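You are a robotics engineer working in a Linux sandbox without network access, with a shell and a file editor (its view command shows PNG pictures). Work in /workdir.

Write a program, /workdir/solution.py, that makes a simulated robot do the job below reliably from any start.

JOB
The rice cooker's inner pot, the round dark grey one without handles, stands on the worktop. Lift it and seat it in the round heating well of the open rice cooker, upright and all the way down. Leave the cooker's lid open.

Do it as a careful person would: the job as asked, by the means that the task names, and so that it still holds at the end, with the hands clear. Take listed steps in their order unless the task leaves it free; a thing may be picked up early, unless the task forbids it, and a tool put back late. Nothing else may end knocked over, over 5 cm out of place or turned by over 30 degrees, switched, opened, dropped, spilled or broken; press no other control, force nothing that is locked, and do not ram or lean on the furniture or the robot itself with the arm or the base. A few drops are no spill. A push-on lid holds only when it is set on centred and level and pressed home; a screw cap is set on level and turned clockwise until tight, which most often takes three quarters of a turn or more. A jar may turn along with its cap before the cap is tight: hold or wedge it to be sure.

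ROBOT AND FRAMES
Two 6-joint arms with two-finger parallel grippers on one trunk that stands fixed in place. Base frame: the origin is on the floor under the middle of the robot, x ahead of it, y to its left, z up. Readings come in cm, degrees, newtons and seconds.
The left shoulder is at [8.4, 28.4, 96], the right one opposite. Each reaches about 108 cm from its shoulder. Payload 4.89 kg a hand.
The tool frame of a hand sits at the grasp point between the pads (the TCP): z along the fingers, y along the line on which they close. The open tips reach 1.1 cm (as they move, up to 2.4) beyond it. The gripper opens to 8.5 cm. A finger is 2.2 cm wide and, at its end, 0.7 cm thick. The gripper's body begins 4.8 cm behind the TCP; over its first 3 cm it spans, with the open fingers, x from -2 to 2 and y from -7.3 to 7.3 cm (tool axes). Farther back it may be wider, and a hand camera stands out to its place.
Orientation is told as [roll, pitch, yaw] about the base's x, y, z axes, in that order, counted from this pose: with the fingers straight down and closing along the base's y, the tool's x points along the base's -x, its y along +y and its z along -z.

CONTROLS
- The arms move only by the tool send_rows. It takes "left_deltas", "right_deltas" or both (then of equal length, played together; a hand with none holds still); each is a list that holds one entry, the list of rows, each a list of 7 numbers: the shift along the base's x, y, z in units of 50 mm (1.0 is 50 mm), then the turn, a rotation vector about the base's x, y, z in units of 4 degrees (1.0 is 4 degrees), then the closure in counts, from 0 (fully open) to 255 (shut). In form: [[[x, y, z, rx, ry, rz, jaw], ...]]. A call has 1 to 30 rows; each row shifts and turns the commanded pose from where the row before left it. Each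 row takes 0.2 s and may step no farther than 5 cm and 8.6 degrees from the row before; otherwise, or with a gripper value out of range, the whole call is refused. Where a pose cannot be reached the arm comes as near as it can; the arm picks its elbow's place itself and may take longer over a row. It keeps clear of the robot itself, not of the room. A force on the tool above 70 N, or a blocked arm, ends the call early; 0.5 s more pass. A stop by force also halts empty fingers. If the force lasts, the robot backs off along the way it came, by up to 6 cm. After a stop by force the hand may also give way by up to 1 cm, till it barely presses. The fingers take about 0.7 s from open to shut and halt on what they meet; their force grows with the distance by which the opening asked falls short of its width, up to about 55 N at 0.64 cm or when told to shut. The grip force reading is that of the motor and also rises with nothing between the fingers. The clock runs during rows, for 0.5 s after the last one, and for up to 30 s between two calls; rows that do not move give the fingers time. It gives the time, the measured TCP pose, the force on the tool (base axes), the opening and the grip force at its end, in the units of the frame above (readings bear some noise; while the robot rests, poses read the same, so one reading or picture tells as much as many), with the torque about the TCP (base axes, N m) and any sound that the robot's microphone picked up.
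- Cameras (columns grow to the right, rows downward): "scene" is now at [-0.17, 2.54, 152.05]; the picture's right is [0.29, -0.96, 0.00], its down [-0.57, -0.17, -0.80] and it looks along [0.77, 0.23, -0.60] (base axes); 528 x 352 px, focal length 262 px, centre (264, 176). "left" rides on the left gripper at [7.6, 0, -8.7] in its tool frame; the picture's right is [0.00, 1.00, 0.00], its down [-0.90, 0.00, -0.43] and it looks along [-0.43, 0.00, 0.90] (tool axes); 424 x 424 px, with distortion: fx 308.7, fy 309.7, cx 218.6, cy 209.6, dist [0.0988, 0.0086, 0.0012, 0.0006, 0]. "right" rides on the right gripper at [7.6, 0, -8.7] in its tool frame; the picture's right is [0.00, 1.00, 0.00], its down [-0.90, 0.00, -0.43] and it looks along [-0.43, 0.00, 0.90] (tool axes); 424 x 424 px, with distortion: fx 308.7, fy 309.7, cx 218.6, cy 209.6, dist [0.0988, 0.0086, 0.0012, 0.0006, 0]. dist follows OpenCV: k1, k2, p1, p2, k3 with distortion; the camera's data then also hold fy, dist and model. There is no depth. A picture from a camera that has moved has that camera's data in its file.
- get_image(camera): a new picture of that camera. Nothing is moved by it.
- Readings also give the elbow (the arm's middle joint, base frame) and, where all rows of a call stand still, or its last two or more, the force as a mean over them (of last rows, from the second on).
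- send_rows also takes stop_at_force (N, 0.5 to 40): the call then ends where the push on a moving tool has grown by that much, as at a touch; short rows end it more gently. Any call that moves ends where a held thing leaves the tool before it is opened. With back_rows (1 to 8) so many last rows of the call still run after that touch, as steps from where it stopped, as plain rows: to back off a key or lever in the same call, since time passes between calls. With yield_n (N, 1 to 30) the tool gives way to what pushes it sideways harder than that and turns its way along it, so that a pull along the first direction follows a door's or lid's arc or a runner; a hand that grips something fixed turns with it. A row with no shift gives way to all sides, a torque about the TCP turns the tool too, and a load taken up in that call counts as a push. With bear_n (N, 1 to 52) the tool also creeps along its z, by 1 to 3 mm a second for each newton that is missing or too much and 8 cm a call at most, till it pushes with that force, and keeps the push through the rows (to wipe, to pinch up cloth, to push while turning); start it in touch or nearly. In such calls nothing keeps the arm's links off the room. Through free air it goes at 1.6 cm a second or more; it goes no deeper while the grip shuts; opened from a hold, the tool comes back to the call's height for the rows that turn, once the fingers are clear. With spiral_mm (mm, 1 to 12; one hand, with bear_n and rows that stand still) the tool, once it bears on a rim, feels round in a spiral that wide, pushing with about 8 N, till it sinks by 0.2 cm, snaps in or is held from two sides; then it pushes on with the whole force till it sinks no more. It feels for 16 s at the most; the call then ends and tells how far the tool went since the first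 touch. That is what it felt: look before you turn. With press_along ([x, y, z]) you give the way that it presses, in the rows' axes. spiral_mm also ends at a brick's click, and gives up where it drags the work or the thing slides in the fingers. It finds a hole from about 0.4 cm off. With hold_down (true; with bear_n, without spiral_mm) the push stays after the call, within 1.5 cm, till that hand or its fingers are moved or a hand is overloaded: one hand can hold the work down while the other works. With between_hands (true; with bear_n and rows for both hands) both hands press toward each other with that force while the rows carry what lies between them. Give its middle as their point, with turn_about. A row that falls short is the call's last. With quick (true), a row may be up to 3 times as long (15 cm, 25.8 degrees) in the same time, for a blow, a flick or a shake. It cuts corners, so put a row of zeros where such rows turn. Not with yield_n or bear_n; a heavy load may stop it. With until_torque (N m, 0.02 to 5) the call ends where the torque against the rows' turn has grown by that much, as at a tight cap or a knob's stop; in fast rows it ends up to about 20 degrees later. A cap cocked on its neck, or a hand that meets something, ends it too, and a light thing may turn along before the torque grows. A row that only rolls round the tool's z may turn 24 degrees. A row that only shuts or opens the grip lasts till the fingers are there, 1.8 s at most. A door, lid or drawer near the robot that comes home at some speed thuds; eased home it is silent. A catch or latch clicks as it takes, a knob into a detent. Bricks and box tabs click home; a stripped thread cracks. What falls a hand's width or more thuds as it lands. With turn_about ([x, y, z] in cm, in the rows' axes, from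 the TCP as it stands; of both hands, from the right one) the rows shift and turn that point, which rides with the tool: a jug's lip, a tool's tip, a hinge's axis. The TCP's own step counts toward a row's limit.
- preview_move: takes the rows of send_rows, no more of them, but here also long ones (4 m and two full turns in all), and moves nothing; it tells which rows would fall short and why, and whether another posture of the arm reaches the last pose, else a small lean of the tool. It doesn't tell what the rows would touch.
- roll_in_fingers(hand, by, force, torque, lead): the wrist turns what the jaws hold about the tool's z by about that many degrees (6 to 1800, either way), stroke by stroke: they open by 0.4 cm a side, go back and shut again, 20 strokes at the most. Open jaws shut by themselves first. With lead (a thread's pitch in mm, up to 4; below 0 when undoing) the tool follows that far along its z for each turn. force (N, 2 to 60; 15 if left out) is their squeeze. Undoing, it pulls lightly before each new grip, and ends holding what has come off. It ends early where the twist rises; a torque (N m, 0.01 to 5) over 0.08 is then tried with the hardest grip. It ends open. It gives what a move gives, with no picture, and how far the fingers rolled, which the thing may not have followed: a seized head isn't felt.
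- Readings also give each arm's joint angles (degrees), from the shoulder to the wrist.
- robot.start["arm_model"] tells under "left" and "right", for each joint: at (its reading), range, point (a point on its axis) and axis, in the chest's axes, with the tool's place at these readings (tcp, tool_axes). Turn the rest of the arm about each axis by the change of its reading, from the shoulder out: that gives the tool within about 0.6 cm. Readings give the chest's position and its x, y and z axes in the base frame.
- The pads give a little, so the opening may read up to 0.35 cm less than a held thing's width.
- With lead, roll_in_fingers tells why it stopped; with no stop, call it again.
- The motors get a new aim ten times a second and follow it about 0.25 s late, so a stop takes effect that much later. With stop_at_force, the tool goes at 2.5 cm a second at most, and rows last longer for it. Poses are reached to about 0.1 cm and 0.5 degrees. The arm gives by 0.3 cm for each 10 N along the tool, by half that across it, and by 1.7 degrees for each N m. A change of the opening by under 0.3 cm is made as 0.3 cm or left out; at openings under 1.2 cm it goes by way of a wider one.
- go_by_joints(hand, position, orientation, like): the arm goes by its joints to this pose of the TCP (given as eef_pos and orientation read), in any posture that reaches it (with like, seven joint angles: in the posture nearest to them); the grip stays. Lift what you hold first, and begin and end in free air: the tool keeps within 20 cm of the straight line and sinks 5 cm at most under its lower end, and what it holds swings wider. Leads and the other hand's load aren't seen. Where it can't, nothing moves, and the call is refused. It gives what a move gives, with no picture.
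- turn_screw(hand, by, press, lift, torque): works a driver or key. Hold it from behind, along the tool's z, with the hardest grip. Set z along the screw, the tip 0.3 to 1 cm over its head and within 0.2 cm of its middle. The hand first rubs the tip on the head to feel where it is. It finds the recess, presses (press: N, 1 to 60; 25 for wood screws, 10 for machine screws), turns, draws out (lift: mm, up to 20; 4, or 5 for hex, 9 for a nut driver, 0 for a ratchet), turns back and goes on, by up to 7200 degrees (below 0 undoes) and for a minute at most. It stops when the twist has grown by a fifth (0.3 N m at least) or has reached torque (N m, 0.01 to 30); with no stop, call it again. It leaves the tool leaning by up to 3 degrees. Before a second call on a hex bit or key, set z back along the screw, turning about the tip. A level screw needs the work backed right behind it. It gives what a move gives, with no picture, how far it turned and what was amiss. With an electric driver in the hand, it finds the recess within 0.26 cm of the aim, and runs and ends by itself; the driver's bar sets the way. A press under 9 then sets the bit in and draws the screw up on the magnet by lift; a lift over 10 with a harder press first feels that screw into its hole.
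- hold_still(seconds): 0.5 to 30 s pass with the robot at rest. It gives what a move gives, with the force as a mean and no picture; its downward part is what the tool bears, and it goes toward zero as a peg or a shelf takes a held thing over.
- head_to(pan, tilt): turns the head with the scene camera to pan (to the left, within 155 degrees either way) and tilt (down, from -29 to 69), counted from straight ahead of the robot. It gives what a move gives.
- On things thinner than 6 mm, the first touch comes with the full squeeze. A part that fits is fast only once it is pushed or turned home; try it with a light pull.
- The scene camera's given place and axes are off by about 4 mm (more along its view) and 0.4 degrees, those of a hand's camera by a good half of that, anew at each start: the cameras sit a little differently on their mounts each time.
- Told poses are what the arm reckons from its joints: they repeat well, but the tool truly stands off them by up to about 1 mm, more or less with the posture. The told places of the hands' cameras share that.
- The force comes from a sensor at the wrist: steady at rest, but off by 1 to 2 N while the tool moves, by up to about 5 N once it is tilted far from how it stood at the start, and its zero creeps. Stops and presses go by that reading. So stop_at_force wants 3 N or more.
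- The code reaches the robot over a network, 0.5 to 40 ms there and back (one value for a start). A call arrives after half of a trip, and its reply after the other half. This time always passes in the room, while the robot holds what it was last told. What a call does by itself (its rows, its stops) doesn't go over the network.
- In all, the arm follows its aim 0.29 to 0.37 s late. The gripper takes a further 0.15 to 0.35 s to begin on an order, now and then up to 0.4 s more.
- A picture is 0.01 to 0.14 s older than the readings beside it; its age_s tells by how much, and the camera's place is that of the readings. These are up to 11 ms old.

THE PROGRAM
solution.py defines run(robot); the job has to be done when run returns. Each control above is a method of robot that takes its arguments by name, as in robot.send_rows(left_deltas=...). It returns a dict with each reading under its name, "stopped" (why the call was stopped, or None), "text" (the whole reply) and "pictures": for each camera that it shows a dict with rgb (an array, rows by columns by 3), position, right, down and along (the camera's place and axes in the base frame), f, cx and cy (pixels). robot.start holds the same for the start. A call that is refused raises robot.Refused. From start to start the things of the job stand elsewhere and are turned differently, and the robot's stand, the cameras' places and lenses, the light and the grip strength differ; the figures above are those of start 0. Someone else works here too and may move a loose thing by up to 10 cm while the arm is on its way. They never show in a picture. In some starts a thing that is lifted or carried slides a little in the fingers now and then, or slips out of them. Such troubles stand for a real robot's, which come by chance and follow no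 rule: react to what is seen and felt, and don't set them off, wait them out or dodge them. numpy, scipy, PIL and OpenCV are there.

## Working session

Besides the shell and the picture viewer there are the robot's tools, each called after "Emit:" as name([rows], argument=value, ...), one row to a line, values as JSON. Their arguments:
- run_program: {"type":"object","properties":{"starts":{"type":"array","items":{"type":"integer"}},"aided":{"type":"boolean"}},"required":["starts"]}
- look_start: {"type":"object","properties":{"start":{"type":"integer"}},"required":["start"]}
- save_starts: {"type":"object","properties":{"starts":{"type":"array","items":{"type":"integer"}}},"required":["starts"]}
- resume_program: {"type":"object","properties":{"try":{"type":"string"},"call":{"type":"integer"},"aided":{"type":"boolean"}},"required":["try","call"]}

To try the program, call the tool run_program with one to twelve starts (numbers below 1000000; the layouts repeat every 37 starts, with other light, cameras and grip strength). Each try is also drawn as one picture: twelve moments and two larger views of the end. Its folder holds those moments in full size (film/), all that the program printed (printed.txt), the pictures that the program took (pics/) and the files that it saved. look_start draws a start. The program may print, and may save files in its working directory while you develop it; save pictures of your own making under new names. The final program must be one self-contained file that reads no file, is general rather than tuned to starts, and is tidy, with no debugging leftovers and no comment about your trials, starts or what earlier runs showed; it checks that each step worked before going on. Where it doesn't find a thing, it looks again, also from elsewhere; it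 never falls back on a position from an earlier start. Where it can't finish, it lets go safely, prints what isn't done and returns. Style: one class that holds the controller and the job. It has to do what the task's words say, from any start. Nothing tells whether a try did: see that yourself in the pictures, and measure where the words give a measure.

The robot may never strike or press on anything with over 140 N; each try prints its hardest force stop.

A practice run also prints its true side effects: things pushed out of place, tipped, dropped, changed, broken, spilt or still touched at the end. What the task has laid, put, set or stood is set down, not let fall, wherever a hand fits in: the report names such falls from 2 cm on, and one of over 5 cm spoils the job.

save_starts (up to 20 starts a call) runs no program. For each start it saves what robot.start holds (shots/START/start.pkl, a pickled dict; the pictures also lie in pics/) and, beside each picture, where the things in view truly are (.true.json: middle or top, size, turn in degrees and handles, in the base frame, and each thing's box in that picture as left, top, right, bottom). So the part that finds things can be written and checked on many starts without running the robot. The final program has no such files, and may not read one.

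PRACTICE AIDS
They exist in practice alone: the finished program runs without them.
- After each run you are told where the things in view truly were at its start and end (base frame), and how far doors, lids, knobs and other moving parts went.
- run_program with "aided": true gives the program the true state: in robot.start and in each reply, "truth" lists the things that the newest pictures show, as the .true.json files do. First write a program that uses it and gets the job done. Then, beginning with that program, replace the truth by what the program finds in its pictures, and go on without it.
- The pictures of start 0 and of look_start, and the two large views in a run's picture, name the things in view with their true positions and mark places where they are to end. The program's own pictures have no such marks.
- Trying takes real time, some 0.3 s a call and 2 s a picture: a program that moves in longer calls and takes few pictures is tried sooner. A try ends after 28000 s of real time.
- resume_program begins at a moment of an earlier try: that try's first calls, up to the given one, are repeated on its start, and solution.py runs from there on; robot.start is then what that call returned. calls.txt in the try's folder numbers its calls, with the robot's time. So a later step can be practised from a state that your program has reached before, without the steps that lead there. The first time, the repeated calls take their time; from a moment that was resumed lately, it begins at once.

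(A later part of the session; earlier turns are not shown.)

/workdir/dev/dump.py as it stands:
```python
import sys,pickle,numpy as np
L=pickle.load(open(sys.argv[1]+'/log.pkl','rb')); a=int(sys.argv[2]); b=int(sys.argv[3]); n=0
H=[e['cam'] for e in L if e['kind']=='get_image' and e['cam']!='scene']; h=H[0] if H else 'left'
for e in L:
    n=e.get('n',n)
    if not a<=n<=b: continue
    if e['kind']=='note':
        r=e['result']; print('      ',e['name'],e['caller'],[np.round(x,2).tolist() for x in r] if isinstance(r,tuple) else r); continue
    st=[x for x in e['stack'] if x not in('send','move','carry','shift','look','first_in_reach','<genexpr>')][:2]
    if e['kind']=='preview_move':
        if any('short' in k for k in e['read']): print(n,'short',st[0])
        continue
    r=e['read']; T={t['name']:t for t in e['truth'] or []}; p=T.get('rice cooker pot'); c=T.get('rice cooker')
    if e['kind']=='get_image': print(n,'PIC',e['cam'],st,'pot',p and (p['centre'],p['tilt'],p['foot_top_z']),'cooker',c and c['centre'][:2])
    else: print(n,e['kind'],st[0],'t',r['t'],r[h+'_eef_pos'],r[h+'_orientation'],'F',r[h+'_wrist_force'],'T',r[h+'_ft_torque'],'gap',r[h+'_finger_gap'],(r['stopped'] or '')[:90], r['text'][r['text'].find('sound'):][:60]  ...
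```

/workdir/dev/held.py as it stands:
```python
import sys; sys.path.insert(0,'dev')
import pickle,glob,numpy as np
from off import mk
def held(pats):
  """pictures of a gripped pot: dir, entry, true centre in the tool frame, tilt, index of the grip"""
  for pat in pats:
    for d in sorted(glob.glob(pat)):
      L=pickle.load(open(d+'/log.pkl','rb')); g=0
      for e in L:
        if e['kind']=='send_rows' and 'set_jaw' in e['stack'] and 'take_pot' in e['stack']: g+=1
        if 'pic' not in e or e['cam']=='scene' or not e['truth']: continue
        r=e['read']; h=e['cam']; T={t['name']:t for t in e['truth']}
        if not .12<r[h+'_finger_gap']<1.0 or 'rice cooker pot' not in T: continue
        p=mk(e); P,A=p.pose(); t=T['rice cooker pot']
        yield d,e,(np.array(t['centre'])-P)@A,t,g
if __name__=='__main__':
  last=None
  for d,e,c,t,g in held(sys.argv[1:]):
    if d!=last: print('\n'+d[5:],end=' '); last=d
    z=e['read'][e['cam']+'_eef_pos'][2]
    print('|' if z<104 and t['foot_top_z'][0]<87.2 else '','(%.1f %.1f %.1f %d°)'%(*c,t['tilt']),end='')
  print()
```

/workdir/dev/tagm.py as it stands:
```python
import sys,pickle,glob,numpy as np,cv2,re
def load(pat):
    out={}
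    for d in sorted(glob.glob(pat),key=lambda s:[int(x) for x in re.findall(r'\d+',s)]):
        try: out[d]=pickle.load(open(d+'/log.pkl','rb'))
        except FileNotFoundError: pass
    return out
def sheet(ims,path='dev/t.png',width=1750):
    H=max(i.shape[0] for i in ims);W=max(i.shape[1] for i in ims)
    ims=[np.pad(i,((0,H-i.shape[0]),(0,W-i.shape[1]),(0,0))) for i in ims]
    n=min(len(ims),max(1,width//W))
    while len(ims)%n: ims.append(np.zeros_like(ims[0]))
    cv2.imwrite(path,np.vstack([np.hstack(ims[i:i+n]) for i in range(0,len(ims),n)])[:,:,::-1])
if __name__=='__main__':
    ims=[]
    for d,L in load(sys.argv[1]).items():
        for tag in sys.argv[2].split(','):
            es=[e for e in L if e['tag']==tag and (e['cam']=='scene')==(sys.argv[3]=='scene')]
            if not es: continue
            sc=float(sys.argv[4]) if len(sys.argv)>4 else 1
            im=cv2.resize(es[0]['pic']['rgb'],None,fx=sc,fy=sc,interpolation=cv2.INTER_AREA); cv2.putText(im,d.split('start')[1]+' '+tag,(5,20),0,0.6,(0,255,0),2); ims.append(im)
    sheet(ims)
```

View /workdir/runs/021_start36/film.png

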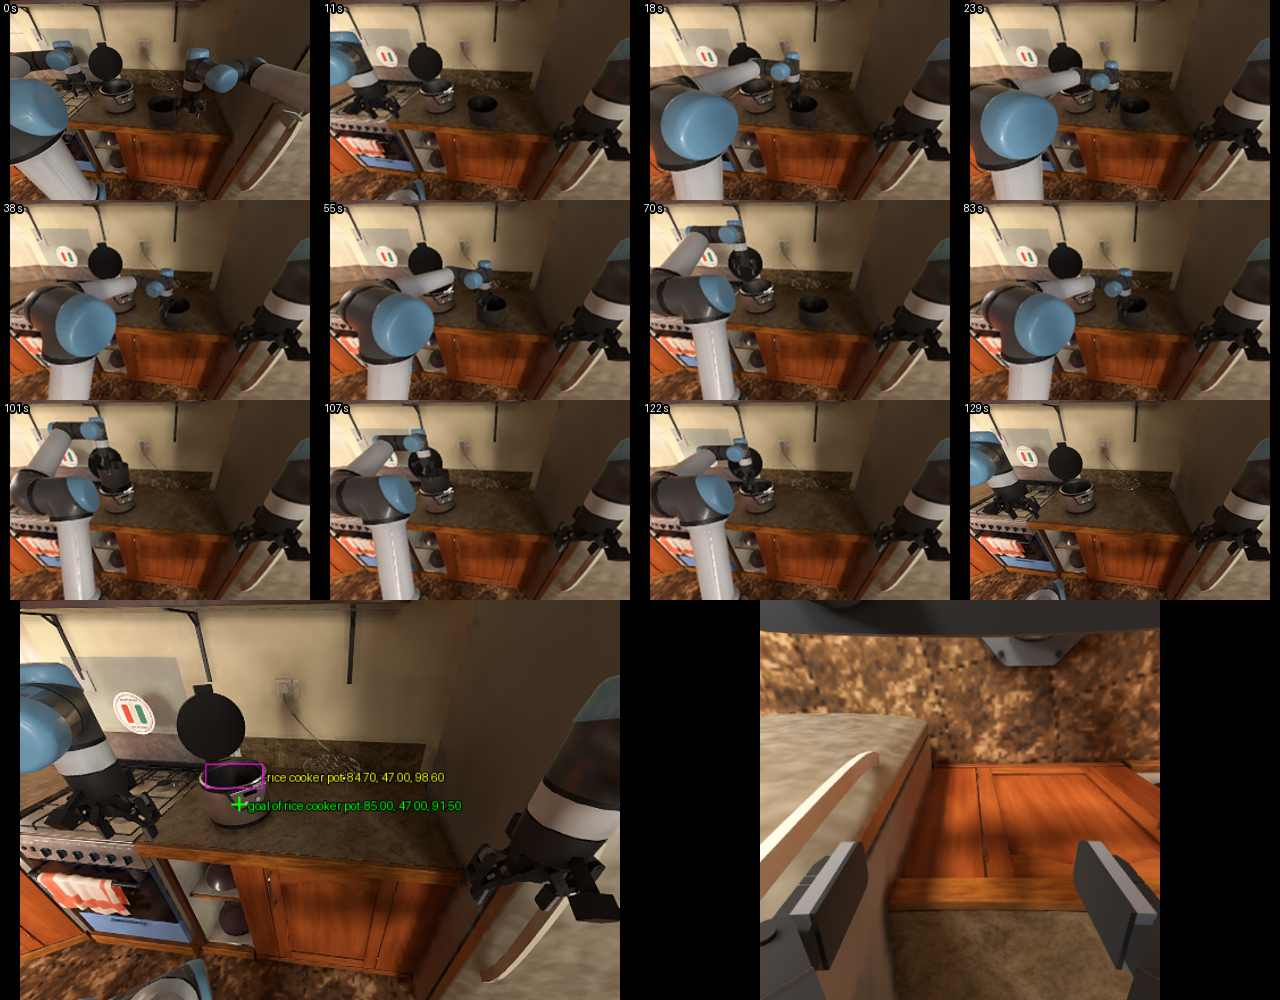

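```bash
cd /workdir && python3 dev/dump.py runs/021_start36 24 50 | cut -c1-230; echo; python3 dev/dump.py runs/021_start4 38 60 | cut -c1-230;  echo; python3 dev/dump.py runs/021_start11 84 104 | cut -c1-230
```

```text
24 send_rows view_from_above t 27.9 [61.46, 14.41, 118.17] [0.1, -0.2, -26.2] F [0.0, 0.2, -0.1] T [-0.01, -0.01, -0.01] gap 8.5  
25 PIC left ['view_from_above', 'close_look'] pot ([73.2, -0.2, 94.1], 0, [87.0, 101.2]) cooker None
       fit measure_rim [[73.08, -0.24, 101.2], 0.56]
27 send_rows straddle_wall t 31.4 [64.28, 5.3, 108.63] [-0.2, 0.0, -122.4] F [-0.2, 0.5, -0.2] T [-0.07, -0.03, 0.0] gap 6.51  
28 PIC left ['straddle_wall', 'take_pot'] pot ([73.2, -0.2, 94.1], 0, [87.0, 101.2]) cooker None
       fit measure_rim [[73.0, -0.12, 101.2], 1.0]
30 send_rows straddle_wall t 35.5 [64.14, 5.51, 100.19] [-0.2, 0.0, -122.3] F [0.0, 0.0, 1.0] T [0.0, 0.01, 0.0] gap 6.51  
31 PIC left ['straddle_wall', 'take_pot'] pot ([73.2, -0.2, 94.1], 0, [87.0, 101.2]) cooker None
       fit measure_rim [[72.8, -0.12, 101.2], 0.9]
32 send_rows set_jaw t 38.2 [64.14, 5.49, 100.2] [0.3, 0.0, -122.6] F [-0.5, -0.4, 0.6] T [-0.18, -0.26, -0.15] gap 0.59  
33 PIC left ['take_pot', 'run'] pot ([73.2, -0.2, 94.1], 0, [87.0, 101.2]) cooker None
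       fit measure_hold [[0.2, 10.45, -0.67], 0.99]
34 send_rows _faulty t 40.0 [64.07, 5.55, 104.16] [-0.4, 0.2, -122.3] F [-0.1, 0.0, -3.6] T [0.18, 0.26, -0.02] gap 0.59  
36 send_rows _faulty t 42.5 [72.9, 20.75, 104.5] [0.4, -0.2, -107.3] F [0.1, -0.4, -3.6] T [0.16, 0.36, 0.0] gap 0.59  
38 send_rows _faulty t 45.2 [72.93, 20.73, 123.47] [0.2, 0.0, -107.3] F [-0.2, -0.1, -4.4] T [0.12, 0.29, -0.03] gap 0.59  
39 PIC left ['bring_over_well', 'run'] pot ([82.8, 17.9, 114.3], 3, [106.3, 122.3]) cooker [85.1, 47.1]
       fit measure_hold [[0.92, 10.25, -0.67], 0.98]
41 send_rows _faulty t 48.8 [73.47, 27.19, 123.48] [-0.2, -0.3, -102.4] F [0.4, 0.2, -3.4] T [0.06, 0.38, 0.0] gap 0.59 stopped in row 4 (left hand): the force on the tool changed by as much as was asked; the c 
42 send_rows put_back t 55.5 [64.86, 6.68, 104.29] [-0.1, 0.2, -120.8] F [0.0, 1.1, -1.9] T [-0.02, 0.04, 0.08] gap 0.49  
43 send_rows put_back t 57.2 [64.09, 5.37, 104.17] [-0.2, 0.3, -121.9] F [-0.4, 1.0, -1.0] T [-0.08, 0.0, 0.07] gap 0.49  
44 send_rows put_back t 58.7 [64.11, 5.39, 103.05] [0.0, 0.1, -121.9] F [-0.3, -0.2, -1.5] T [0.01, -0.13, 0.01] gap 0.49 stopped in row 5 (left hand): the force on the tool changed by as much as was asked; the c 
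45 send_rows set_jaw t 62.1 [64.07, 5.45, 103.08] [-0.3, 0.5, -121.9] F [0.1, 0.1, 0.7] T [-0.01, 0.01, 0.0] gap 6.54  
46 send_rows let_go t 64.4 [64.1, 5.48, 107.1] [-0.3, 0.5, -121.9] F [0.5, -0.2, -0.7] T [0.03, 0.07, -0.02] gap 6.54  
48 send_rows rise t 65.8 [64.05, 5.45, 122.03] [-0.3, 0.5, -121.9] F [-0.1, -0.7, -0.1] T [0.11, -0.01, -0.02] gap 6.54  
50 send_rows view_from_above t 70.1 [74.19, 46.14, 122.03] [0.2, -0.1, 3.3] F [0.4, -0.8, 0.0] T [0.13, 0.05, 0.0] gap 8.5  

38 send_rows _faulty t 45.7 [82.7, -33.32, 120.69] [1.8, 0.0, -85.1] F [-0.3, 0.7, -3.4] T [-0.07, 0.33, -0.01] gap 0.28  
39 hold_still steady_force t 47.0 [82.71, -33.34, 120.68] [1.8, 0.0, -85.1] F [-0.7, 0.3, -3.5] T [-0.01, 0.28, 0.0] gap 0.28  
41 send_rows _faulty t 50.0 [83.24, -33.43, 118.1] [0.1, 0.1, -85.1] F [-0.5, 0.3, -4.1] T [-0.01, 0.29, 0.0] gap 0.28  
42 hold_still steady_force t 51.3 [83.24, -33.43, 118.12] [0.1, 0.1, -85.1] F [-0.6, 0.1, -3.8] T [0.02, 0.29, 0.01] gap 0.28  
44 send_rows _faulty t 53.4 [83.19, -33.34, 115.11] [0.1, 0.1, -85.1] F [0.2, 0.7, -3.8] T [-0.07, 0.38, 0.0] gap 0.28  
45 hold_still steady_force t 54.7 [83.18, -33.34, 115.12] [0.1, 0.1, -85.1] F [0.1, 0.6, -3.8] T [-0.05, 0.36, 0.0] gap 0.28  
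47 send_rows _faulty t 57.6 [82.97, -33.27, 112.03] [-0.1, 0.0, -85.1] F [-0.3, 0.2, -3.7] T [0.01, 0.32, -0.01] gap 0.28  
48 hold_still steady_force t 58.9 [82.97, -33.27, 112.02] [-0.1, 0.0, -85.1] F [-0.4, 0.2, -3.7] T [0.01, 0.31, 0.0] gap 0.28  
50 send_rows _faulty t 60.8 [83.0, -33.36, 109.18] [-0.1, 0.0, -85.1] F [-1.0, 0.3, -2.9] T [0.07, 0.33, 0.02] gap 0.28  
51 send_rows set_jaw t 63.4 [83.04, -33.39, 109.17] [-0.1, -0.2, -84.9] F [-0.4, 0.5, -0.3] T [-0.06, -0.05, -0.02] gap 6.55  
52 send_rows let_go t 65.6 [83.07, -33.39, 113.22] [-0.1, -0.2, -84.9] F [-0.4, 0.1, -0.6] T [-0.01, -0.05, -0.02] gap 6.55  
53 short rise
55 send_rows rise t 66.9 [80.09, -33.77, 121.94] [0.0, -0.2, -84.9] F [-0.2, 0.1, -0.4] T [-0.01, -0.02, 0.0] gap 6.55  
56 short view_from_above
58 send_rows view_from_above t 70.2 [79.15, -35.58, 121.98] [0.0, -0.1, 4.8] F [-0.3, 0.3, -1.0] T [-0.03, -0.05, -0.01] gap 8.51  
59 PIC right ['view_from_above', 'close_look'] pot ([93.3, -34.0, 98.6], 0, [91.5, 105.8]) cooker [93.5, -33.9]
       fit measure_ring [[93.6, -34.2, 106.5], 0.73]
       pot_in_well inspect_well True
60 send_rows tuck t 73.3 [32.94, -39.55, 119.91] [0.0, -0.3, 4.7] F [0.3, 0.5, -0.5] T [-0.05, 0.05, -0.01] gap 8.51  

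84 send_rows _faulty t 125.3 [79.8, 40.96, 121.11] [-0.1, -0.2, -89.7] F [-0.1, 0.2, -2.6] T [-0.05, 0.34, 0.0] gap 0.47  
85 hold_still steady_force t 126.6 [79.84, 40.93, 121.07] [-0.1, -0.2, -89.7] F [-0.2, 0.0, -2.4] T [-0.01, 0.35, 0.03] gap 0.47  
87 send_rows _faulty t 128.7 [79.67, 40.97, 117.99] [-0.3, 0.0, -90.2] F [-0.5, 0.2, -2.8] T [-0.05, 0.28, 0.02] gap 0.47  
88 hold_still steady_force t 130.0 [79.67, 40.98, 118.0] [-0.3, 0.0, -90.2] F [-0.5, 0.2, -2.7] T [-0.07, 0.28, 0.02] gap 0.47  
90 send_rows _faulty t 131.9 [79.72, 40.89, 115.01] [0.2, -0.1, -90.2] F [-0.7, -0.2, -3.0] T [0.01, 0.26, 0.01] gap 0.47  
91 hold_still steady_force t 133.2 [79.71, 40.89, 115.01] [0.1, -0.1, -90.2] F [-0.4, -0.2, -2.9] T [0.0, 0.29, 0.01] gap 0.47  
93 send_rows _faulty t 135.1 [79.58, 40.91, 112.05] [0.0, 0.1, -89.7] F [-0.4, -0.2, -2.9] T [0.0, 0.29, 0.02] gap 0.47  
94 hold_still steady_force t 136.4 [79.59, 40.91, 112.04] [0.0, 0.1, -89.7] F [-0.4, -0.2, -2.9] T [-0.02, 0.3, 0.03] gap 0.47  
96 send_rows _faulty t 138.3 [79.52, 40.94, 109.21] [0.1, -0.2, -90.2] F [-0.3, 0.1, -2.8] T [-0.04, 0.32, 0.03] gap 0.47  
97 send_rows set_jaw t 141.0 [79.56, 40.97, 109.22] [-0.1, 0.0, -90.2] F [-0.5, 0.3, 0.5] T [-0.03, -0.08, 0.0] gap 6.55  
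98 send_rows let_go t 143.2 [79.52, 40.97, 113.25] [-0.1, 0.0, -90.2] F [-0.3, -0.2, -0.4] T [0.03, -0.04, 0.01] gap 6.55  
100 send_rows rise t 144.5 [79.58, 40.98, 121.97] [0.2, 0.0, -90.2] F [-0.3, 0.0, 0.5] T [-0.01, -0.04, -0.01] gap 6.55  
102 send_rows view_from_above t 147.8 [78.76, 41.88, 121.98] [0.1, 0.0, -0.1] F [-0.8, -0.3, 0.6] T [0.05, -0.11, -0.01] gap 8.53  
103 PIC left ['view_from_above', 'close_look'] pot ([90.4, 42.2, 98.6], 0, [91.5, 105.8]) cooker [90.1, 42.1]
       fit measure_ring [[90.06, 41.8, 106.5], 0.77]
       pot_in_well inspect_well True
104 send_rows tuck t 151.0 [33.09, 41.96, 119.93] [-0.1, -0.2, -0.1] F [0.0, 0.1, 0.3] T [0.0, 0.02, 0.0] gap 8.53  
```

```bash
cd /workdir && cat dev/est.py; cat dev/off.py; cat > dev/pairs.py <<'EOF'
import sys; sys.path.insert(0,'dev')
import numpy as np, cv2
from held import held
from PIL import Image
rows=[];cur=[]
H=list(held(['runs/020_*','runs/021_*']))
ref=None; items=[]
for d,e,c,t,g in H:
    if 'take_pot' in e['stack']: ref=(e,c); continue
    items.append((c[2]-ref[1][2],d,e,ref[0],c,ref[1],t))
items.sort(key=lambda x:-x[0])
for it in items: print('%.1f'%it[0],it[1],it[2]['n'],np.round(it[4],1),np.round(it[5],1),it[6]['tilt'])
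def im(e,txt):
    a=np.float32(e['pic']['rgb'])/255; a=np.uint8(255*a**0.5).copy()
    cv2.putText(a,txt,(5,20),0,.6,(255,255,0),2); return a
sel=items[:3]
Image.fromarray(np.vstack([np.hstack([im(i[3],'grip') for i in sel]),np.hstack([im(i[2],'slide %.1f'%i[0]) for i in sel])])).save('dev/pairs.png')
EOF
python3 dev/pairs.py
```

```text
import sys; sys.path.insert(0,'dev')
import numpy as np,pickle
from held import held
from off import mk
D=list(held(['runs/019_*','runs/020_*','runs/015_*']))
def rimscore(p,v,sag,first=-90,last=-10):
    P,A=p.pose(); S=p.turn('x',sag)
    def f(c,w):
        i,o=(P+(c+p.circle(r,60,first,last)@S.T)@A.T for r in (p.RIM_INNER-w,p.RIM_INNER+w))
        return p.contrast(v,i,o,.4,.4)
    return f,S
def sharp(p,sc,c,span):
    c,q=p.fit(sc,c,span)
    g=p.grid(c,.32,.02); s=sc(g[:,None],W); return g[s.argmax()],s.max()
W=float(sys.argv[1]); out=[]; key=None
for d,e,c,t,g in D:
    p=mk(e); v=p.look(e['cam']); standing=t['foot_top_z'][0]<87.2 and t['tilt']==0
    if (d,g)!=key:
        key=(d,g); z0=c[2]-7.1; z0=-1.2 if '019' in d else -1.0 if '020' in d else -1.3
        f,S=rimscore(p,v,0)
        c0,q=sharp(p,lambda cs,w:f(cs,w)-.15*(np.hypot(cs[:,0,0],cs[:,0,1])-10.5)**2,np.array([0,10.5,z0]),3.6); R=np.hypot(*c0[:2]); cz0=c[2]
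        continue
    if standing: continue
    f,S=rimscore(p,v,1.5); row=[]
    for RR in (R,10.5):
        def cen(u): return np.stack([u[...,0],np.sqrt(RR**2-u[...,0]**2),u[...,1]],-1)@S.T
        u,q=sharp(p,lambda us,w:f(cen(us),w),np.array([c0[0],z0+1.2,0]),2.4)
        row+=[u[0]-c[0],u[1]-z0,q]
    tilt=t['tilt']; out.append([c[2]-cz0-.25,*row,R])
o=np.array(out); np.save('dev/est.npy',o)
for lo,hi in ((-1,.3),(.3,.9),(.9,1.5),(1.5,2.3),(2.3,3),(3,5)):
    m=o[(o[:,0]>=lo)&(o[:,0]<hi)]
    print('true %.1f n=%d'%(m[:,0].mean(),len(m)),'| diff: err %.2f±%.2f [%.2f %.2f] x %.2f±%.2f q>%.2f'%((m[:,2]-m[:,0]).mean(),(m[:,2]-m[:,0]).std(),(m[:,2]-m[:,0]).min(),(m[:,2]-m[:,0]).max(),m[:,1].mean(),m[:,1].std(),m[:,3].min()),'| abs: err %.2f±%.2f x %.2f±%.2f'%((m[:,5]-m[:,0]).mean(),(m[:,5]-m[:,0]).std(),m[:,4].mean(),m[:,4].std()))
print('R',np.percentile(o[:,7],[0,25,50,75,100]))
import sys; sys.path.insert(0,'dev')
import numpy as np,pickle,cv2
from tagm import load,sheet
from sol import PotSeater
START=pickle.load(open('shots/0/start.pkl','rb'))
class Fake:
    Refused=KeyError
    def __init__(s,e): s.start={**START,**e['read']}; s.e=e
    def get_image(s,camera): return {'pictures':{camera:s.e['pic']}}
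def mk(e,**k):
    p=PotSeater(Fake(e)); p.hand=e['cam'] if e['cam']!='scene' else 'left'
    for a,b in k.items(): setattr(p,a,b)
    return p
def pics(pats,pred):
    for pat in pats.split(','):
      for d,L in load(pat).items():
        T={}
        for e in L:
            if 'pic' not in e: continue
            for t in e['truth'] or []: T[t['name']]=t
            if pred(e): yield d,e,dict(T)
def well(T):
    c=T['rice cooker']; a=np.radians(c['yaw']+90)
    return np.array([c['centre'][0]-.14*np.cos(a),c['centre'][1]-.14*np.sin(a),106.5])
3.0 runs/021_start36 39 [ 0.2 10.2  9.2] [ 0.1 10.7  6.2] 3
1.4 runs/020_start29 50 [-0.5 10.3  7.6] [-0.5 10.3  6.2] 2
1.4 runs/020_start63 49 [-1.3 10.3  7.7] [-1.4 10.4  6.3] 3
1.4 runs/020_start82 46 [-0.5 10.2  7.6] [-0.6 10.4  6.2] 2
1.4 runs/020_start29 58 [-0.4 10.2  7.6] [-0.5 10.3  6.2] 2
1.4 runs/020_start82 50 [-0.5 10.2  7.6] [-0.6 10.4  6.2] 2
1.4 runs/020_start63 53 [-1.3 10.2  7.7] [-1.4 10.4  6.3] 3
1.4 runs/020_start29 54 [-0.5 10.2  7.6] [-0.5 10.3  6.2] 2
1.4 runs/020_start63 45 [-1.2 10.3  7.7] [-1.4 10.4  6.3] 3
1.4 runs/020_start29 66 [-0.5 10.3  7.6] [-0.5 10.3  6.2] 2
1.4 runs/020_start29 62 [-0.5 10.3  7.6] [-0.5 10.3  6.2] 2
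1.4 runs/020_start82 33 [-0.5 10.2  7.5] [-0.6 10.4  6.2] 2
1.4 runs/020_start82 34 [-0.5 10.2  7.5] [-0.6 10.4  6.2] 2
1.4 runs/020_start29 45 [-0.5 10.3  7.6] [-0.5 10.3  6.2] 2
1.4 runs/020_start29 46 [-0.5 10.3  7.6] [-0.5 10.3  6.2] 2
1.4 runs/020_start63 41 [-1.2 10.3  7.6] [-1.4 10.4  6.3] 3
1.3 runs/020_start82 38 [-0.5 10.2  7.5] [-0.6 10.4  6.2] 2
1.3 runs/020_start63 32 [-1.2 10.3  7.6] [-1.4 10.4  6.3] 3
1.3 runs/020_start63 33 [-1.2 10.3  7.6] [-1.4 10.4  6.3] 3
1.3 runs/020_start82 42 [-0.5 10.3  7.5] [-0.6 10.4  6.2] 2
1.3 runs/020_start82 54 [-0.5 10.3  7.5] [-0.6 10.4  6.2] 2
1.3 runs/020_start63 37 [-1.2 10.2  7.6] [-1.4 10.4  6.3] 3
1.2 runs/020_start31 60 [-0.2 10.3  7.4] [-0.1 10.5  6.1] 1
1.2 runs/020_start31 64 [-0.1 10.4  7.3] [-0.1 10.5  6.1] 1
1.2 runs/020_start31 55 [-0.2 10.3  7.3] [-0.1 10.5  6.1] 2
1.2 runs/020_start31 56 [-0.2 10.3  7.3] [-0.1 10.5  6.1] 2
1.2 runs/020_start31 72 [-0.2 10.4  7.3] [-0.1 10.5  6.1] 1
1.2 runs/020_start31 68 [-0.2 10.3  7.3] [-0.1 10.5  6.1] 2
1.2 runs/020_start31 76 [-0.1 10.3  7.3] [-0.1 10.5  6.1] 2
1.1 runs/020_start31 51 [-0.2 10.3  7.3] [-0.1 10.5  6.1] 1
1.1 runs/020_start31 52 [-0.2 10.3  7.3] [-0.1 10.5  6.1] 1
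1.0 runs/020_start8 38 [-0.5 10.2  7.3] [-0.4 10.4  6.3] 1
1.0 runs/020_start8 54 [-0.4 10.3  7.3] [-0.4 10.4  6.3] 2
1.0 runs/020_start8 50 [-0.5 10.3  7.3] [-0.4 10.4  6.3] 2
1.0 runs/020_start8 46 [-0.4 10.3  7.3] [-0.4 10.4  6.3] 1
1.0 runs/020_start8 33 [-0.4 10.3  7.3] [-0.4 10.4  6.3] 1
1.0 runs/020_start8 34 [-0.4 10.3  7.3] [-0.4 10.4  6.3] 1
1.0 runs/020_start8 42 [-0.4 10.3  7.3] [-0.4 10.4  6.3] 1
0.8 runs/020_start63 28 [-1.3 10.4  7.1] [-1.4 10.4  6.3] 2
0.8 runs/020_start63 29 [-1.3 10.4  7.1] [-1.4 10.4  6.3] 2
0.8 runs/020_start78 56 [-0.2 10.4  6.9] [-0.2 10.4  6.1] 3
0.8 runs/020_start78 57 [-0.2 10.4  6.9] [-0.2 10.4  6.1] 3
0.8 runs/020_start78 63 [-0.1 10.3  6.9] [-0.2 10.4  6.1] 3
0.7 runs/020_start29 41 [-0.5 10.3  7. ] [-0.5 10.3  6.2] 1
0.7 runs/020_start29 42 [-0.5 10.3  7. ] [-0.5 10.3  6.2] 1
0.7 runs/020_start78 83 [-0.2 10.3  6.9] [-0.2 10.4  6.1] 2
0.7 runs/020_start78 67 [-0.2 10.3  6.9] [-0.2 10.4  6.1] 1
0.7 runs/020_start78 79 [-0.2 10.3  6.9] [-0.2 10.4  6.1] 2
0.7 runs/020_start78 71 [-0.2 10.3  6.8] [-0.2 10.4  6.1] 1
0.7 runs/020_start78 87 [-0.1 10.3  6.8] [-0.2 10.4  6.1] 2
0.7 runs/021_start21 30 [ 0.2 10.6  7. ] [ 0.  10.7  6.3] 1
0.7 runs/020_start21 30 [-0.2 10.6  7. ] [ 0.  10.7  6.3] 1
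0.7 runs/020_start21 38 [-0.1 10.5  7. ] [ 0.  10.7  6.3] 1
0.7 runs/020_start78 75 [-0.1 10.3  6.8] [-0.2 10.4  6.1] 1
0.7 runs/020_start21 50 [-0.1 10.6  7. ] [ 0.  10.7  6.3] 1
0.7 runs/020_start21 54 [-0.2 10.6  7. ] [ 0.  10.7  6.3] 1
0.7 runs/021_start1 68 [-1.6 10.3  6.8] [-1.2 10.5  6.2] 2
0.7 runs/020_start21 46 [-0.1 10.6  6.9] [ 0.  10.7  6.3] 1
0.6 runs/021_start21 95 [ 1.6 10.4  6.9] [ 1.7 10.4  6.2] 2
0.6 runs/020_start21 33 [-0.2 10.5  6.9] [ 0.  10.7  6.3] 2
0.6 runs/020_start21 34 [-0.2 10.5  6.9] [ 0.  10.7  6.3] 2
0.6 runs/020_start21 29 [-0.2 10.6  6.9] [ 0.  10.7  6.3] 1
0.6 runs/021_start21 98 [ 1.5 10.3  6.8] [ 1.7 10.4  6.2] 1
0.6 runs/021_start36 68 [ 0.9 10.4  6.8] [ 1.  10.4  6.2] 2
0.6 runs/020_start21 42 [-0.2 10.6  6.9] [ 0.  10.7  6.3] 1
0.6 runs/020_start31 48 [-0.2 10.3  6.7] [-0.1 10.5  6.1] 1
0.5 runs/021_start34 42 [ 0.5 10.3  6.8] [ 0.4 10.5  6.3] 2
0.5 runs/021_start36 71 [ 1.  10.3  6.7] [ 1.  10.4  6.2] 2
0.5 runs/020_start31 45 [-0.2 10.4  6.6] [-0.1 10.5  6.1] 1
0.5 runs/021_start34 39 [ 0.5 10.4  6.8] [ 0.4 10.5  6.3] 2
0.3 runs/020_start65 70 [ 1.7 10.3  6.5] [ 0.8 10.6  6.2] 1
0.3 runs/020_start65 62 [ 1.7 10.3  6.5] [ 0.8 10.6  6.2] 1
0.3 runs/020_start65 38 [ 1.7 10.3  6.5] [ 0.8 10.6  6.2] 2
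0.3 runs/020_start65 33 [ 1.5 10.4  6.5] [ 0.8 10.6  6.2] 1
0.3 runs/020_start65 34 [ 1.5 10.4  6.5] [ 0.8 10.6  6.2] 1
0.3 runs/020_start65 66 [ 1.7 10.4  6.5] [ 0.8 10.6  6.2] 2
0.3 runs/020_start30 66 [ 1.3 10.4  6.4] [ 0.7 10.6  6.2] 1
0.2 runs/020_start65 29 [ 1.  10.5  6.5] [ 0.8 10.6  6.2] 2
0.2 runs/020_start65 30 [ 1.  10.5  6.5] [ 0.8 10.6  6.2] 2
0.2 runs/020_start65 58 [ 1.7 10.4  6.5] [ 0.8 10.6  6.2] 2
0.2 runs/020_start30 38 [ 1.  10.5  6.4] [ 0.7 10.6  6.2] 1
0.2 runs/020_start30 58 [ 1.2 10.4  6.4] [ 0.7 10.6  6.2] 1
0.2 runs/020_start30 45 [ 1.3 10.5  6.4] [ 0.7 10.6  6.2] 1
0.2 runs/020_start30 46 [ 1.3 10.5  6.4] [ 0.7 10.6  6.2] 1
0.2 runs/020_start30 62 [ 1.3 10.5  6.4] [ 0.7 10.6  6.2] 1
0.2 runs/020_start65 42 [ 1.7 10.3  6.5] [ 0.8 10.6  6.2] 1
0.2 runs/020_start65 26 [ 1.1 10.5  6.4] [ 0.8 10.6  6.2] 1
0.2 runs/020_start65 46 [ 1.7 10.4  6.4] [ 0.8 10.6  6.2] 1
0.2 runs/021_start1 65 [-1.6 10.4  6.4] [-1.2 10.5  6.2] 1
0.2 runs/020_start65 54 [ 1.7 10.3  6.4] [ 0.8 10.6  6.2] 1
0.2 runs/020_start30 41 [ 1.  10.5  6.4] [ 0.7 10.6  6.2] 1
0.2 runs/020_start30 42 [ 1.  10.5  6.4] [ 0.7 10.6  6.2] 1
0.2 runs/020_start65 50 [ 1.6 10.3  6.4] [ 0.8 10.6  6.2] 1
0.2 runs/020_start81 61 [ 0.5 10.3  6.5] [ 0.5 10.4  6.3] 2
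0.2 runs/021_start1 27 [-0.3 10.5  6.4] [-0.3 10.6  6.2] 2
0.2 runs/020_start30 74 [ 1.3 10.5  6.4] [ 0.7 10.6  6.2] 1
0.2 runs/020_start31 23 [-1.5 10.5  6.3] [-1.7 10.4  6.1] 1
0.2 runs/020_start78 50 [-0.2 10.3  6.3] [-0.2 10.4  6.1] 1
0.2 runs/020_start78 51 [-0.2 10.3  6.3] [-0.2 10.4  6.1] 1
0.2 runs/020_start82 26 [-0.5 10.3  6.4] [-0.6 10.4  6.2] 2
0.2 runs/021_start1 30 [-0.3 10.5  6.4] [-0.3 10.6  6.2] 1
0.2 runs/020_start81 81 [ 0.6 10.3  6.5] [ 0.5 10.4  6.3] 2
0.2 runs/020_start30 54 [ 1.3 10.4  6.3] [ 0.7 10.6  6.2] 2
0.2 runs/020_start78 44 [-0.2 10.3  6.3] [-0.2 10.4  6.1] 2
0.2 runs/020_start81 64 [ 0.6 10.3  6.5] [ 0.5 10.4  6.3] 2
0.2 runs/020_start81 65 [ 0.6 10.3  6.5] [ 0.5 10.4  6.3] 2
0.2 runs/020_start81 85 [ 0.5 10.3  6.5] [ 0.5 10.4  6.3] 1
0.2 runs/020_start78 47 [-0.2 10.3  6.3] [-0.2 10.4  6.1] 1
0.2 runs/021_start35 39 [ 0.5 10.4  6.3] [ 0.5 10.5  6.2] 1
0.2 runs/021_start4 34 [-1.6 10.3  6.3] [-1.6 10.4  6.2] 5
0.2 runs/020_start63 25 [-1.4 10.3  6.4] [-1.4 10.4  6.3] 1
0.2 runs/021_start11 78 [ 1.  10.4  6.4] [ 1.  10.5  6.2] 2
0.2 runs/021_start21 27 [ 0.1 10.6  6.5] [ 0.  10.7  6.3] 1
0.2 runs/020_start29 38 [-0.5 10.3  6.4] [-0.5 10.3  6.2] 1
0.2 runs/021_start11 39 [ 0.4 10.5  6.5] [ 0.4 10.7  6.3] 1
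0.2 runs/021_start11 42 [ 0.4 10.6  6.4] [ 0.4 10.7  6.3] 2
0.2 runs/020_start81 54 [ 0.6 10.3  6.5] [ 0.5 10.4  6.3] 1
0.2 runs/021_start11 81 [ 0.9 10.4  6.3] [ 1.  10.5  6.2] 1
0.1 runs/020_start30 49 [ 1.2 10.4  6.3] [ 0.7 10.6  6.2] 2
0.1 runs/020_start30 50 [ 1.2 10.4  6.3] [ 0.7 10.6  6.2] 2
0.1 runs/020_start81 73 [ 0.5 10.3  6.5] [ 0.5 10.4  6.3] 1
0.1 runs/020_start30 35 [ 0.6 10.5  6.3] [ 0.7 10.6  6.2] 2
0.1 runs/020_start30 70 [ 1.2 10.5  6.3] [ 0.7 10.6  6.2] 1
0.1 runs/020_start8 26 [-0.4 10.3  6.4] [-0.4 10.4  6.3] 2
0.1 runs/020_start8 23 [-0.5 10.3  6.4] [-0.4 10.4  6.3] 1
0.1 runs/020_start82 23 [-0.6 10.3  6.3] [-0.6 10.4  6.2] 2
0.1 runs/020_start81 69 [ 0.5 10.3  6.4] [ 0.5 10.4  6.3] 1
0.1 runs/020_start21 26 [-0.  10.6  6.4] [ 0.  10.7  6.3] 1
0.1 runs/020_start81 77 [ 0.5 10.3  6.4] [ 0.5 10.4  6.3] 1
0.1 runs/020_start82 29 [-0.6 10.4  6.3] [-0.6 10.4  6.2] 1
0.1 runs/020_start82 30 [-0.6 10.4  6.3] [-0.6 10.4  6.2] 1
0.1 runs/020_start21 23 [ 0.  10.6  6.4] [ 0.  10.7  6.3] 2
0.1 runs/021_start35 42 [ 0.5 10.3  6.3] [ 0.5 10.5  6.2] 2
0.1 runs/020_start8 29 [-0.5 10.3  6.4] [-0.4 10.4  6.3] 2
0.1 runs/020_start8 30 [-0.5 10.3  6.4] [-0.4 10.4  6.3] 2
0.1 runs/020_start81 57 [ 0.6 10.3  6.4] [ 0.5 10.4  6.3] 2
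0.1 runs/020_start81 60 [ 0.5 10.3  6.4] [ 0.5 10.4  6.3] 2
0.1 runs/020_start29 35 [-0.4 10.3  6.3] [-0.5 10.3  6.2] 2
0.1 runs/021_start4 28 [-1.7 10.3  6.3] [-1.6 10.4  6.2] 1
0.1 runs/020_start65 23 [ 0.8 10.5  6.3] [ 0.8 10.6  6.2] 1
0.1 runs/020_start63 22 [-1.4 10.3  6.3] [-1.4 10.4  6.3] 2
```

View /workdir/dev/pairs.png

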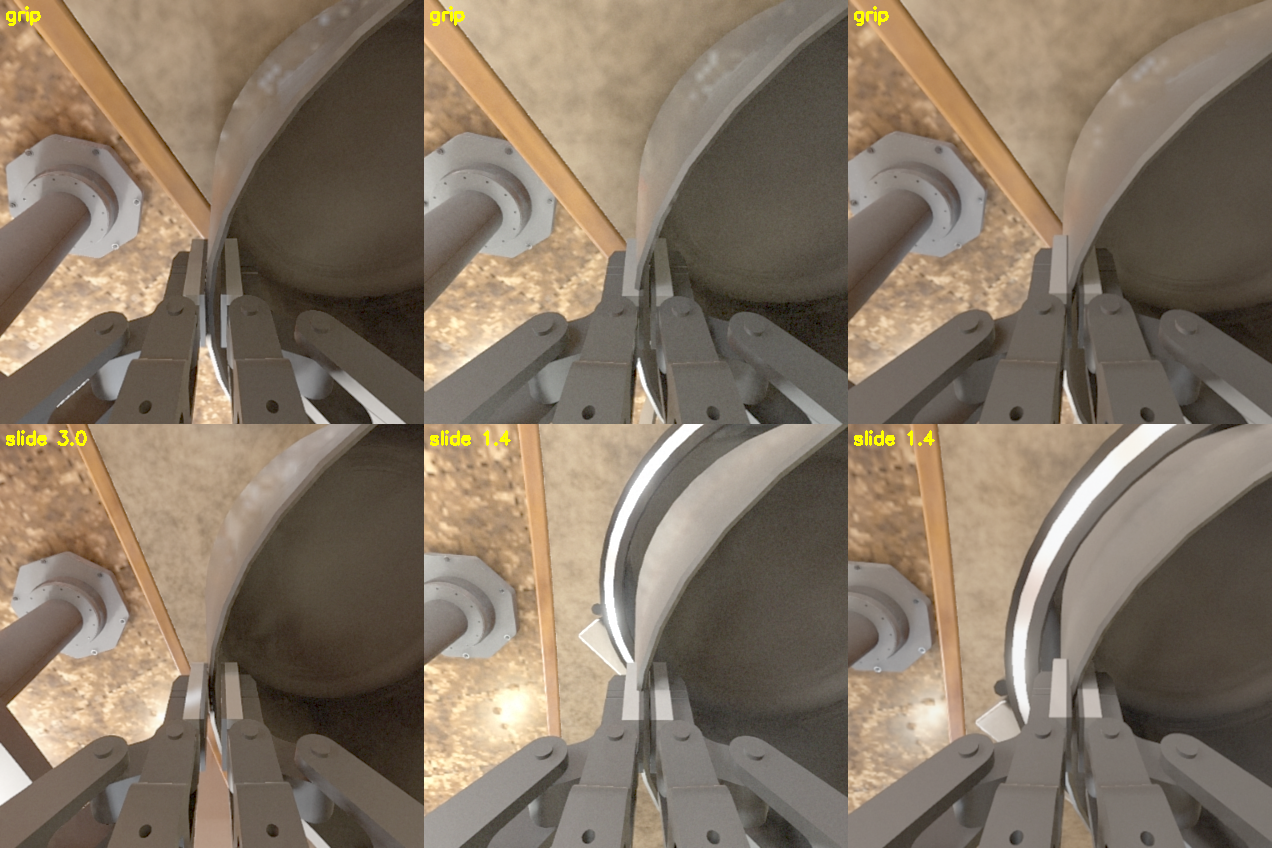

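```bash
cd /workdir && cp dev/sol.py solution.py && python3 -m pyflakes solution.py 2>&1 | head; awk 'length>112{print FILENAME": "FNR": "length}' solution.py; sed -n 440,570p solution.py
```

```text
python3.13: No module named pyflakes
            dip = 0 if sunk else self.RIM_INNER * np.sin(np.radians(max(0, lean - self.SAG)))
            return self.at_height(centre, foot_z + sunk / 2 + dip) - axes @ point, axes

        return self.first_in_reach(map(leaning, range(0, 17, 2)), 0.6)

    def carry(self, pose, step=2.0, touch=None):
        """Moves the held pot. Tells whether nothing stopped it."""
        arrived = self.move(pose, step=step, turn=3.0, touch=touch)
        if not self.holding():
            raise RuntimeError("the pot slipped out of the fingers")
        return arrived

    def way_to_cooker(self):
        """Places from the pot round the cooker to its front corner, where the lid isn't in the way."""
        front = self.lid_bearing + 180
        aside = (self.bearing(self.pot - self.well) - front + 180) % 360 - 180
        count = 2 + int(abs(abs(aside) - self.CORNER) / 25)
        bearings = front + np.linspace(aside, np.copysign(self.CORNER, aside), count)
        distances = np.linspace(max(self.apart(self.pot, self.well), self.BESIDE), self.BESIDE, count)
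        return self.well + distances[1:, None] * self.heading(bearings[1:])

    def bring_over_well(self):
        """Carries the pot low to the cooker, up beside it and across, and remembers the way."""
        def leg(pose, **options):
            if not self.carry(pose, **options):
                raise RuntimeError("the pot met something on its way")
            self.trail.append(self.pose())

        low, clear = self.WORKTOP + 4, self.RING_Z + 3.5
        place, axes = self.pose()
        way = self.way_to_cooker()
        leg((place + 4 * self.UP, axes), step=1.0)
        for centre in way:
            leg(self.pose_for_pot(centre, low))
        leg(self.pose_for_pot(way[-1], clear))
        self.measure_hold(self.look(self.hand))
        for _ in range(4):
            leg(self.pose_for_pot(self.well, clear), touch=5)
            if self.misalignment() < 0.8:
                return
        raise RuntimeError("the pot couldn't be brought in line with the well")

    def misalignment(self):
        """Measures pot and well in one picture, so that the camera's own error drops out."""
        view = self.look(self.hand)
        self.measure_hold(view)
        rim, foot = self.pot_point(0), self.pot_point(self.POT_HEIGHT)
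        round_wall = self.circle(self.WALL) @ self.pose()[1].T
        self.blank(view, np.vstack([rim + round_wall, foot + round_wall]))
        seen = self.measure_ring(view, self.well, 4, 0.15)
        if seen is None:
            raise RuntimeError("the well wasn't seen under the pot")
        self.well = seen
        return self.apart(foot, seen)

    def lower_into_well(self):
        """Lowers the pot in stages, giving way to the well's wall, till the fingers are just above the ring.

        Any deeper, the outer finger would jam between pot and well.
        """
        unloaded = self.steady_force()
        foot_z = self.RING_Z + 1
        for _ in range(14):
            sunk = np.clip(self.RING_Z - foot_z, 0, self.POT_HEIGHT)
            place, axes = self.pose_for_pot(self.well, foot_z, sunk)
            place[2] = max(place[2], self.RELEASE_Z)
            arrived = self.carry((place, axes), step=0.5, touch=4)
            if self.pose()[0][2] < self.RELEASE_Z + 0.3:
                return
            if arrived:
                foot_z -= 3
            push = self.at_height(self.steady_force() - unloaded, 0)
            size = np.linalg.norm(push)
            if size > 0.6:
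                self.well = self.well + push / size * np.clip(0.15 * size, 0.1 if arrived else 0.25, 0.4)
        raise RuntimeError("the pot wouldn't go down into the well")

    def let_go(self):
        """Opens the fingers and draws them up, and opens them fully if anything holds them back."""
        self.set_jaw(self.STRADDLE)
        self.held, self.trail = None, []
        if not self.shift(4 * self.UP, step=0.5, touch=4):
            self.set_jaw(self.OPEN)

    def put_back(self):
        """Takes a pot that is still in the hand back the way it came, and frees the fingers."""
        if self.hand is None or self.jaw[self.hand] != self.SHUT:
            return
        if self.holding() and self.trail:
            place, axes = self.pose()
            above = self.at_height(place, max(place[2], self.trail[-1][0][2]))
            self.move((above, axes), *reversed(self.trail), step=1.5, turn=3.0)
        if self.holding():
            place, axes = self.pose()
            self.move((self.at_height(place, self.RIM_Z - self.GRIP_DEPTH), axes), step=0.5, touch=3)
        self.let_go()

    def withdraw(self):
        self.put_back()
        if self.hand:
            self.rise(self.TRAVEL_Z)
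            self.tuck(self.hand)

    def run(self):
        trouble = "the pot isn't seen seated in the well"
        for attempts_left in range(self.ATTEMPTS, -1, -1):
            try:
                self.put_back()
                if self.inspect_well():
                    trouble = None
                    break
                if attempts_left:
                    self.take_pot()
                    self.bring_over_well()
                    self.lower_into_well()
                    self.let_go()
            except (RuntimeError, self.robot.Refused) as error:
                trouble = str(error)
                print("Setback:", trouble)
        try:
            self.withdraw()
        except (RuntimeError, self.robot.Refused) as error:
            print("The arm isn't drawn back:", error)
        print(f"Not done: the pot isn't seated, because {trouble}." if trouble else
              "Done: the pot is seated in the well and the lid is open.")


def run(robot):
    PotSeater(robot).run()
```

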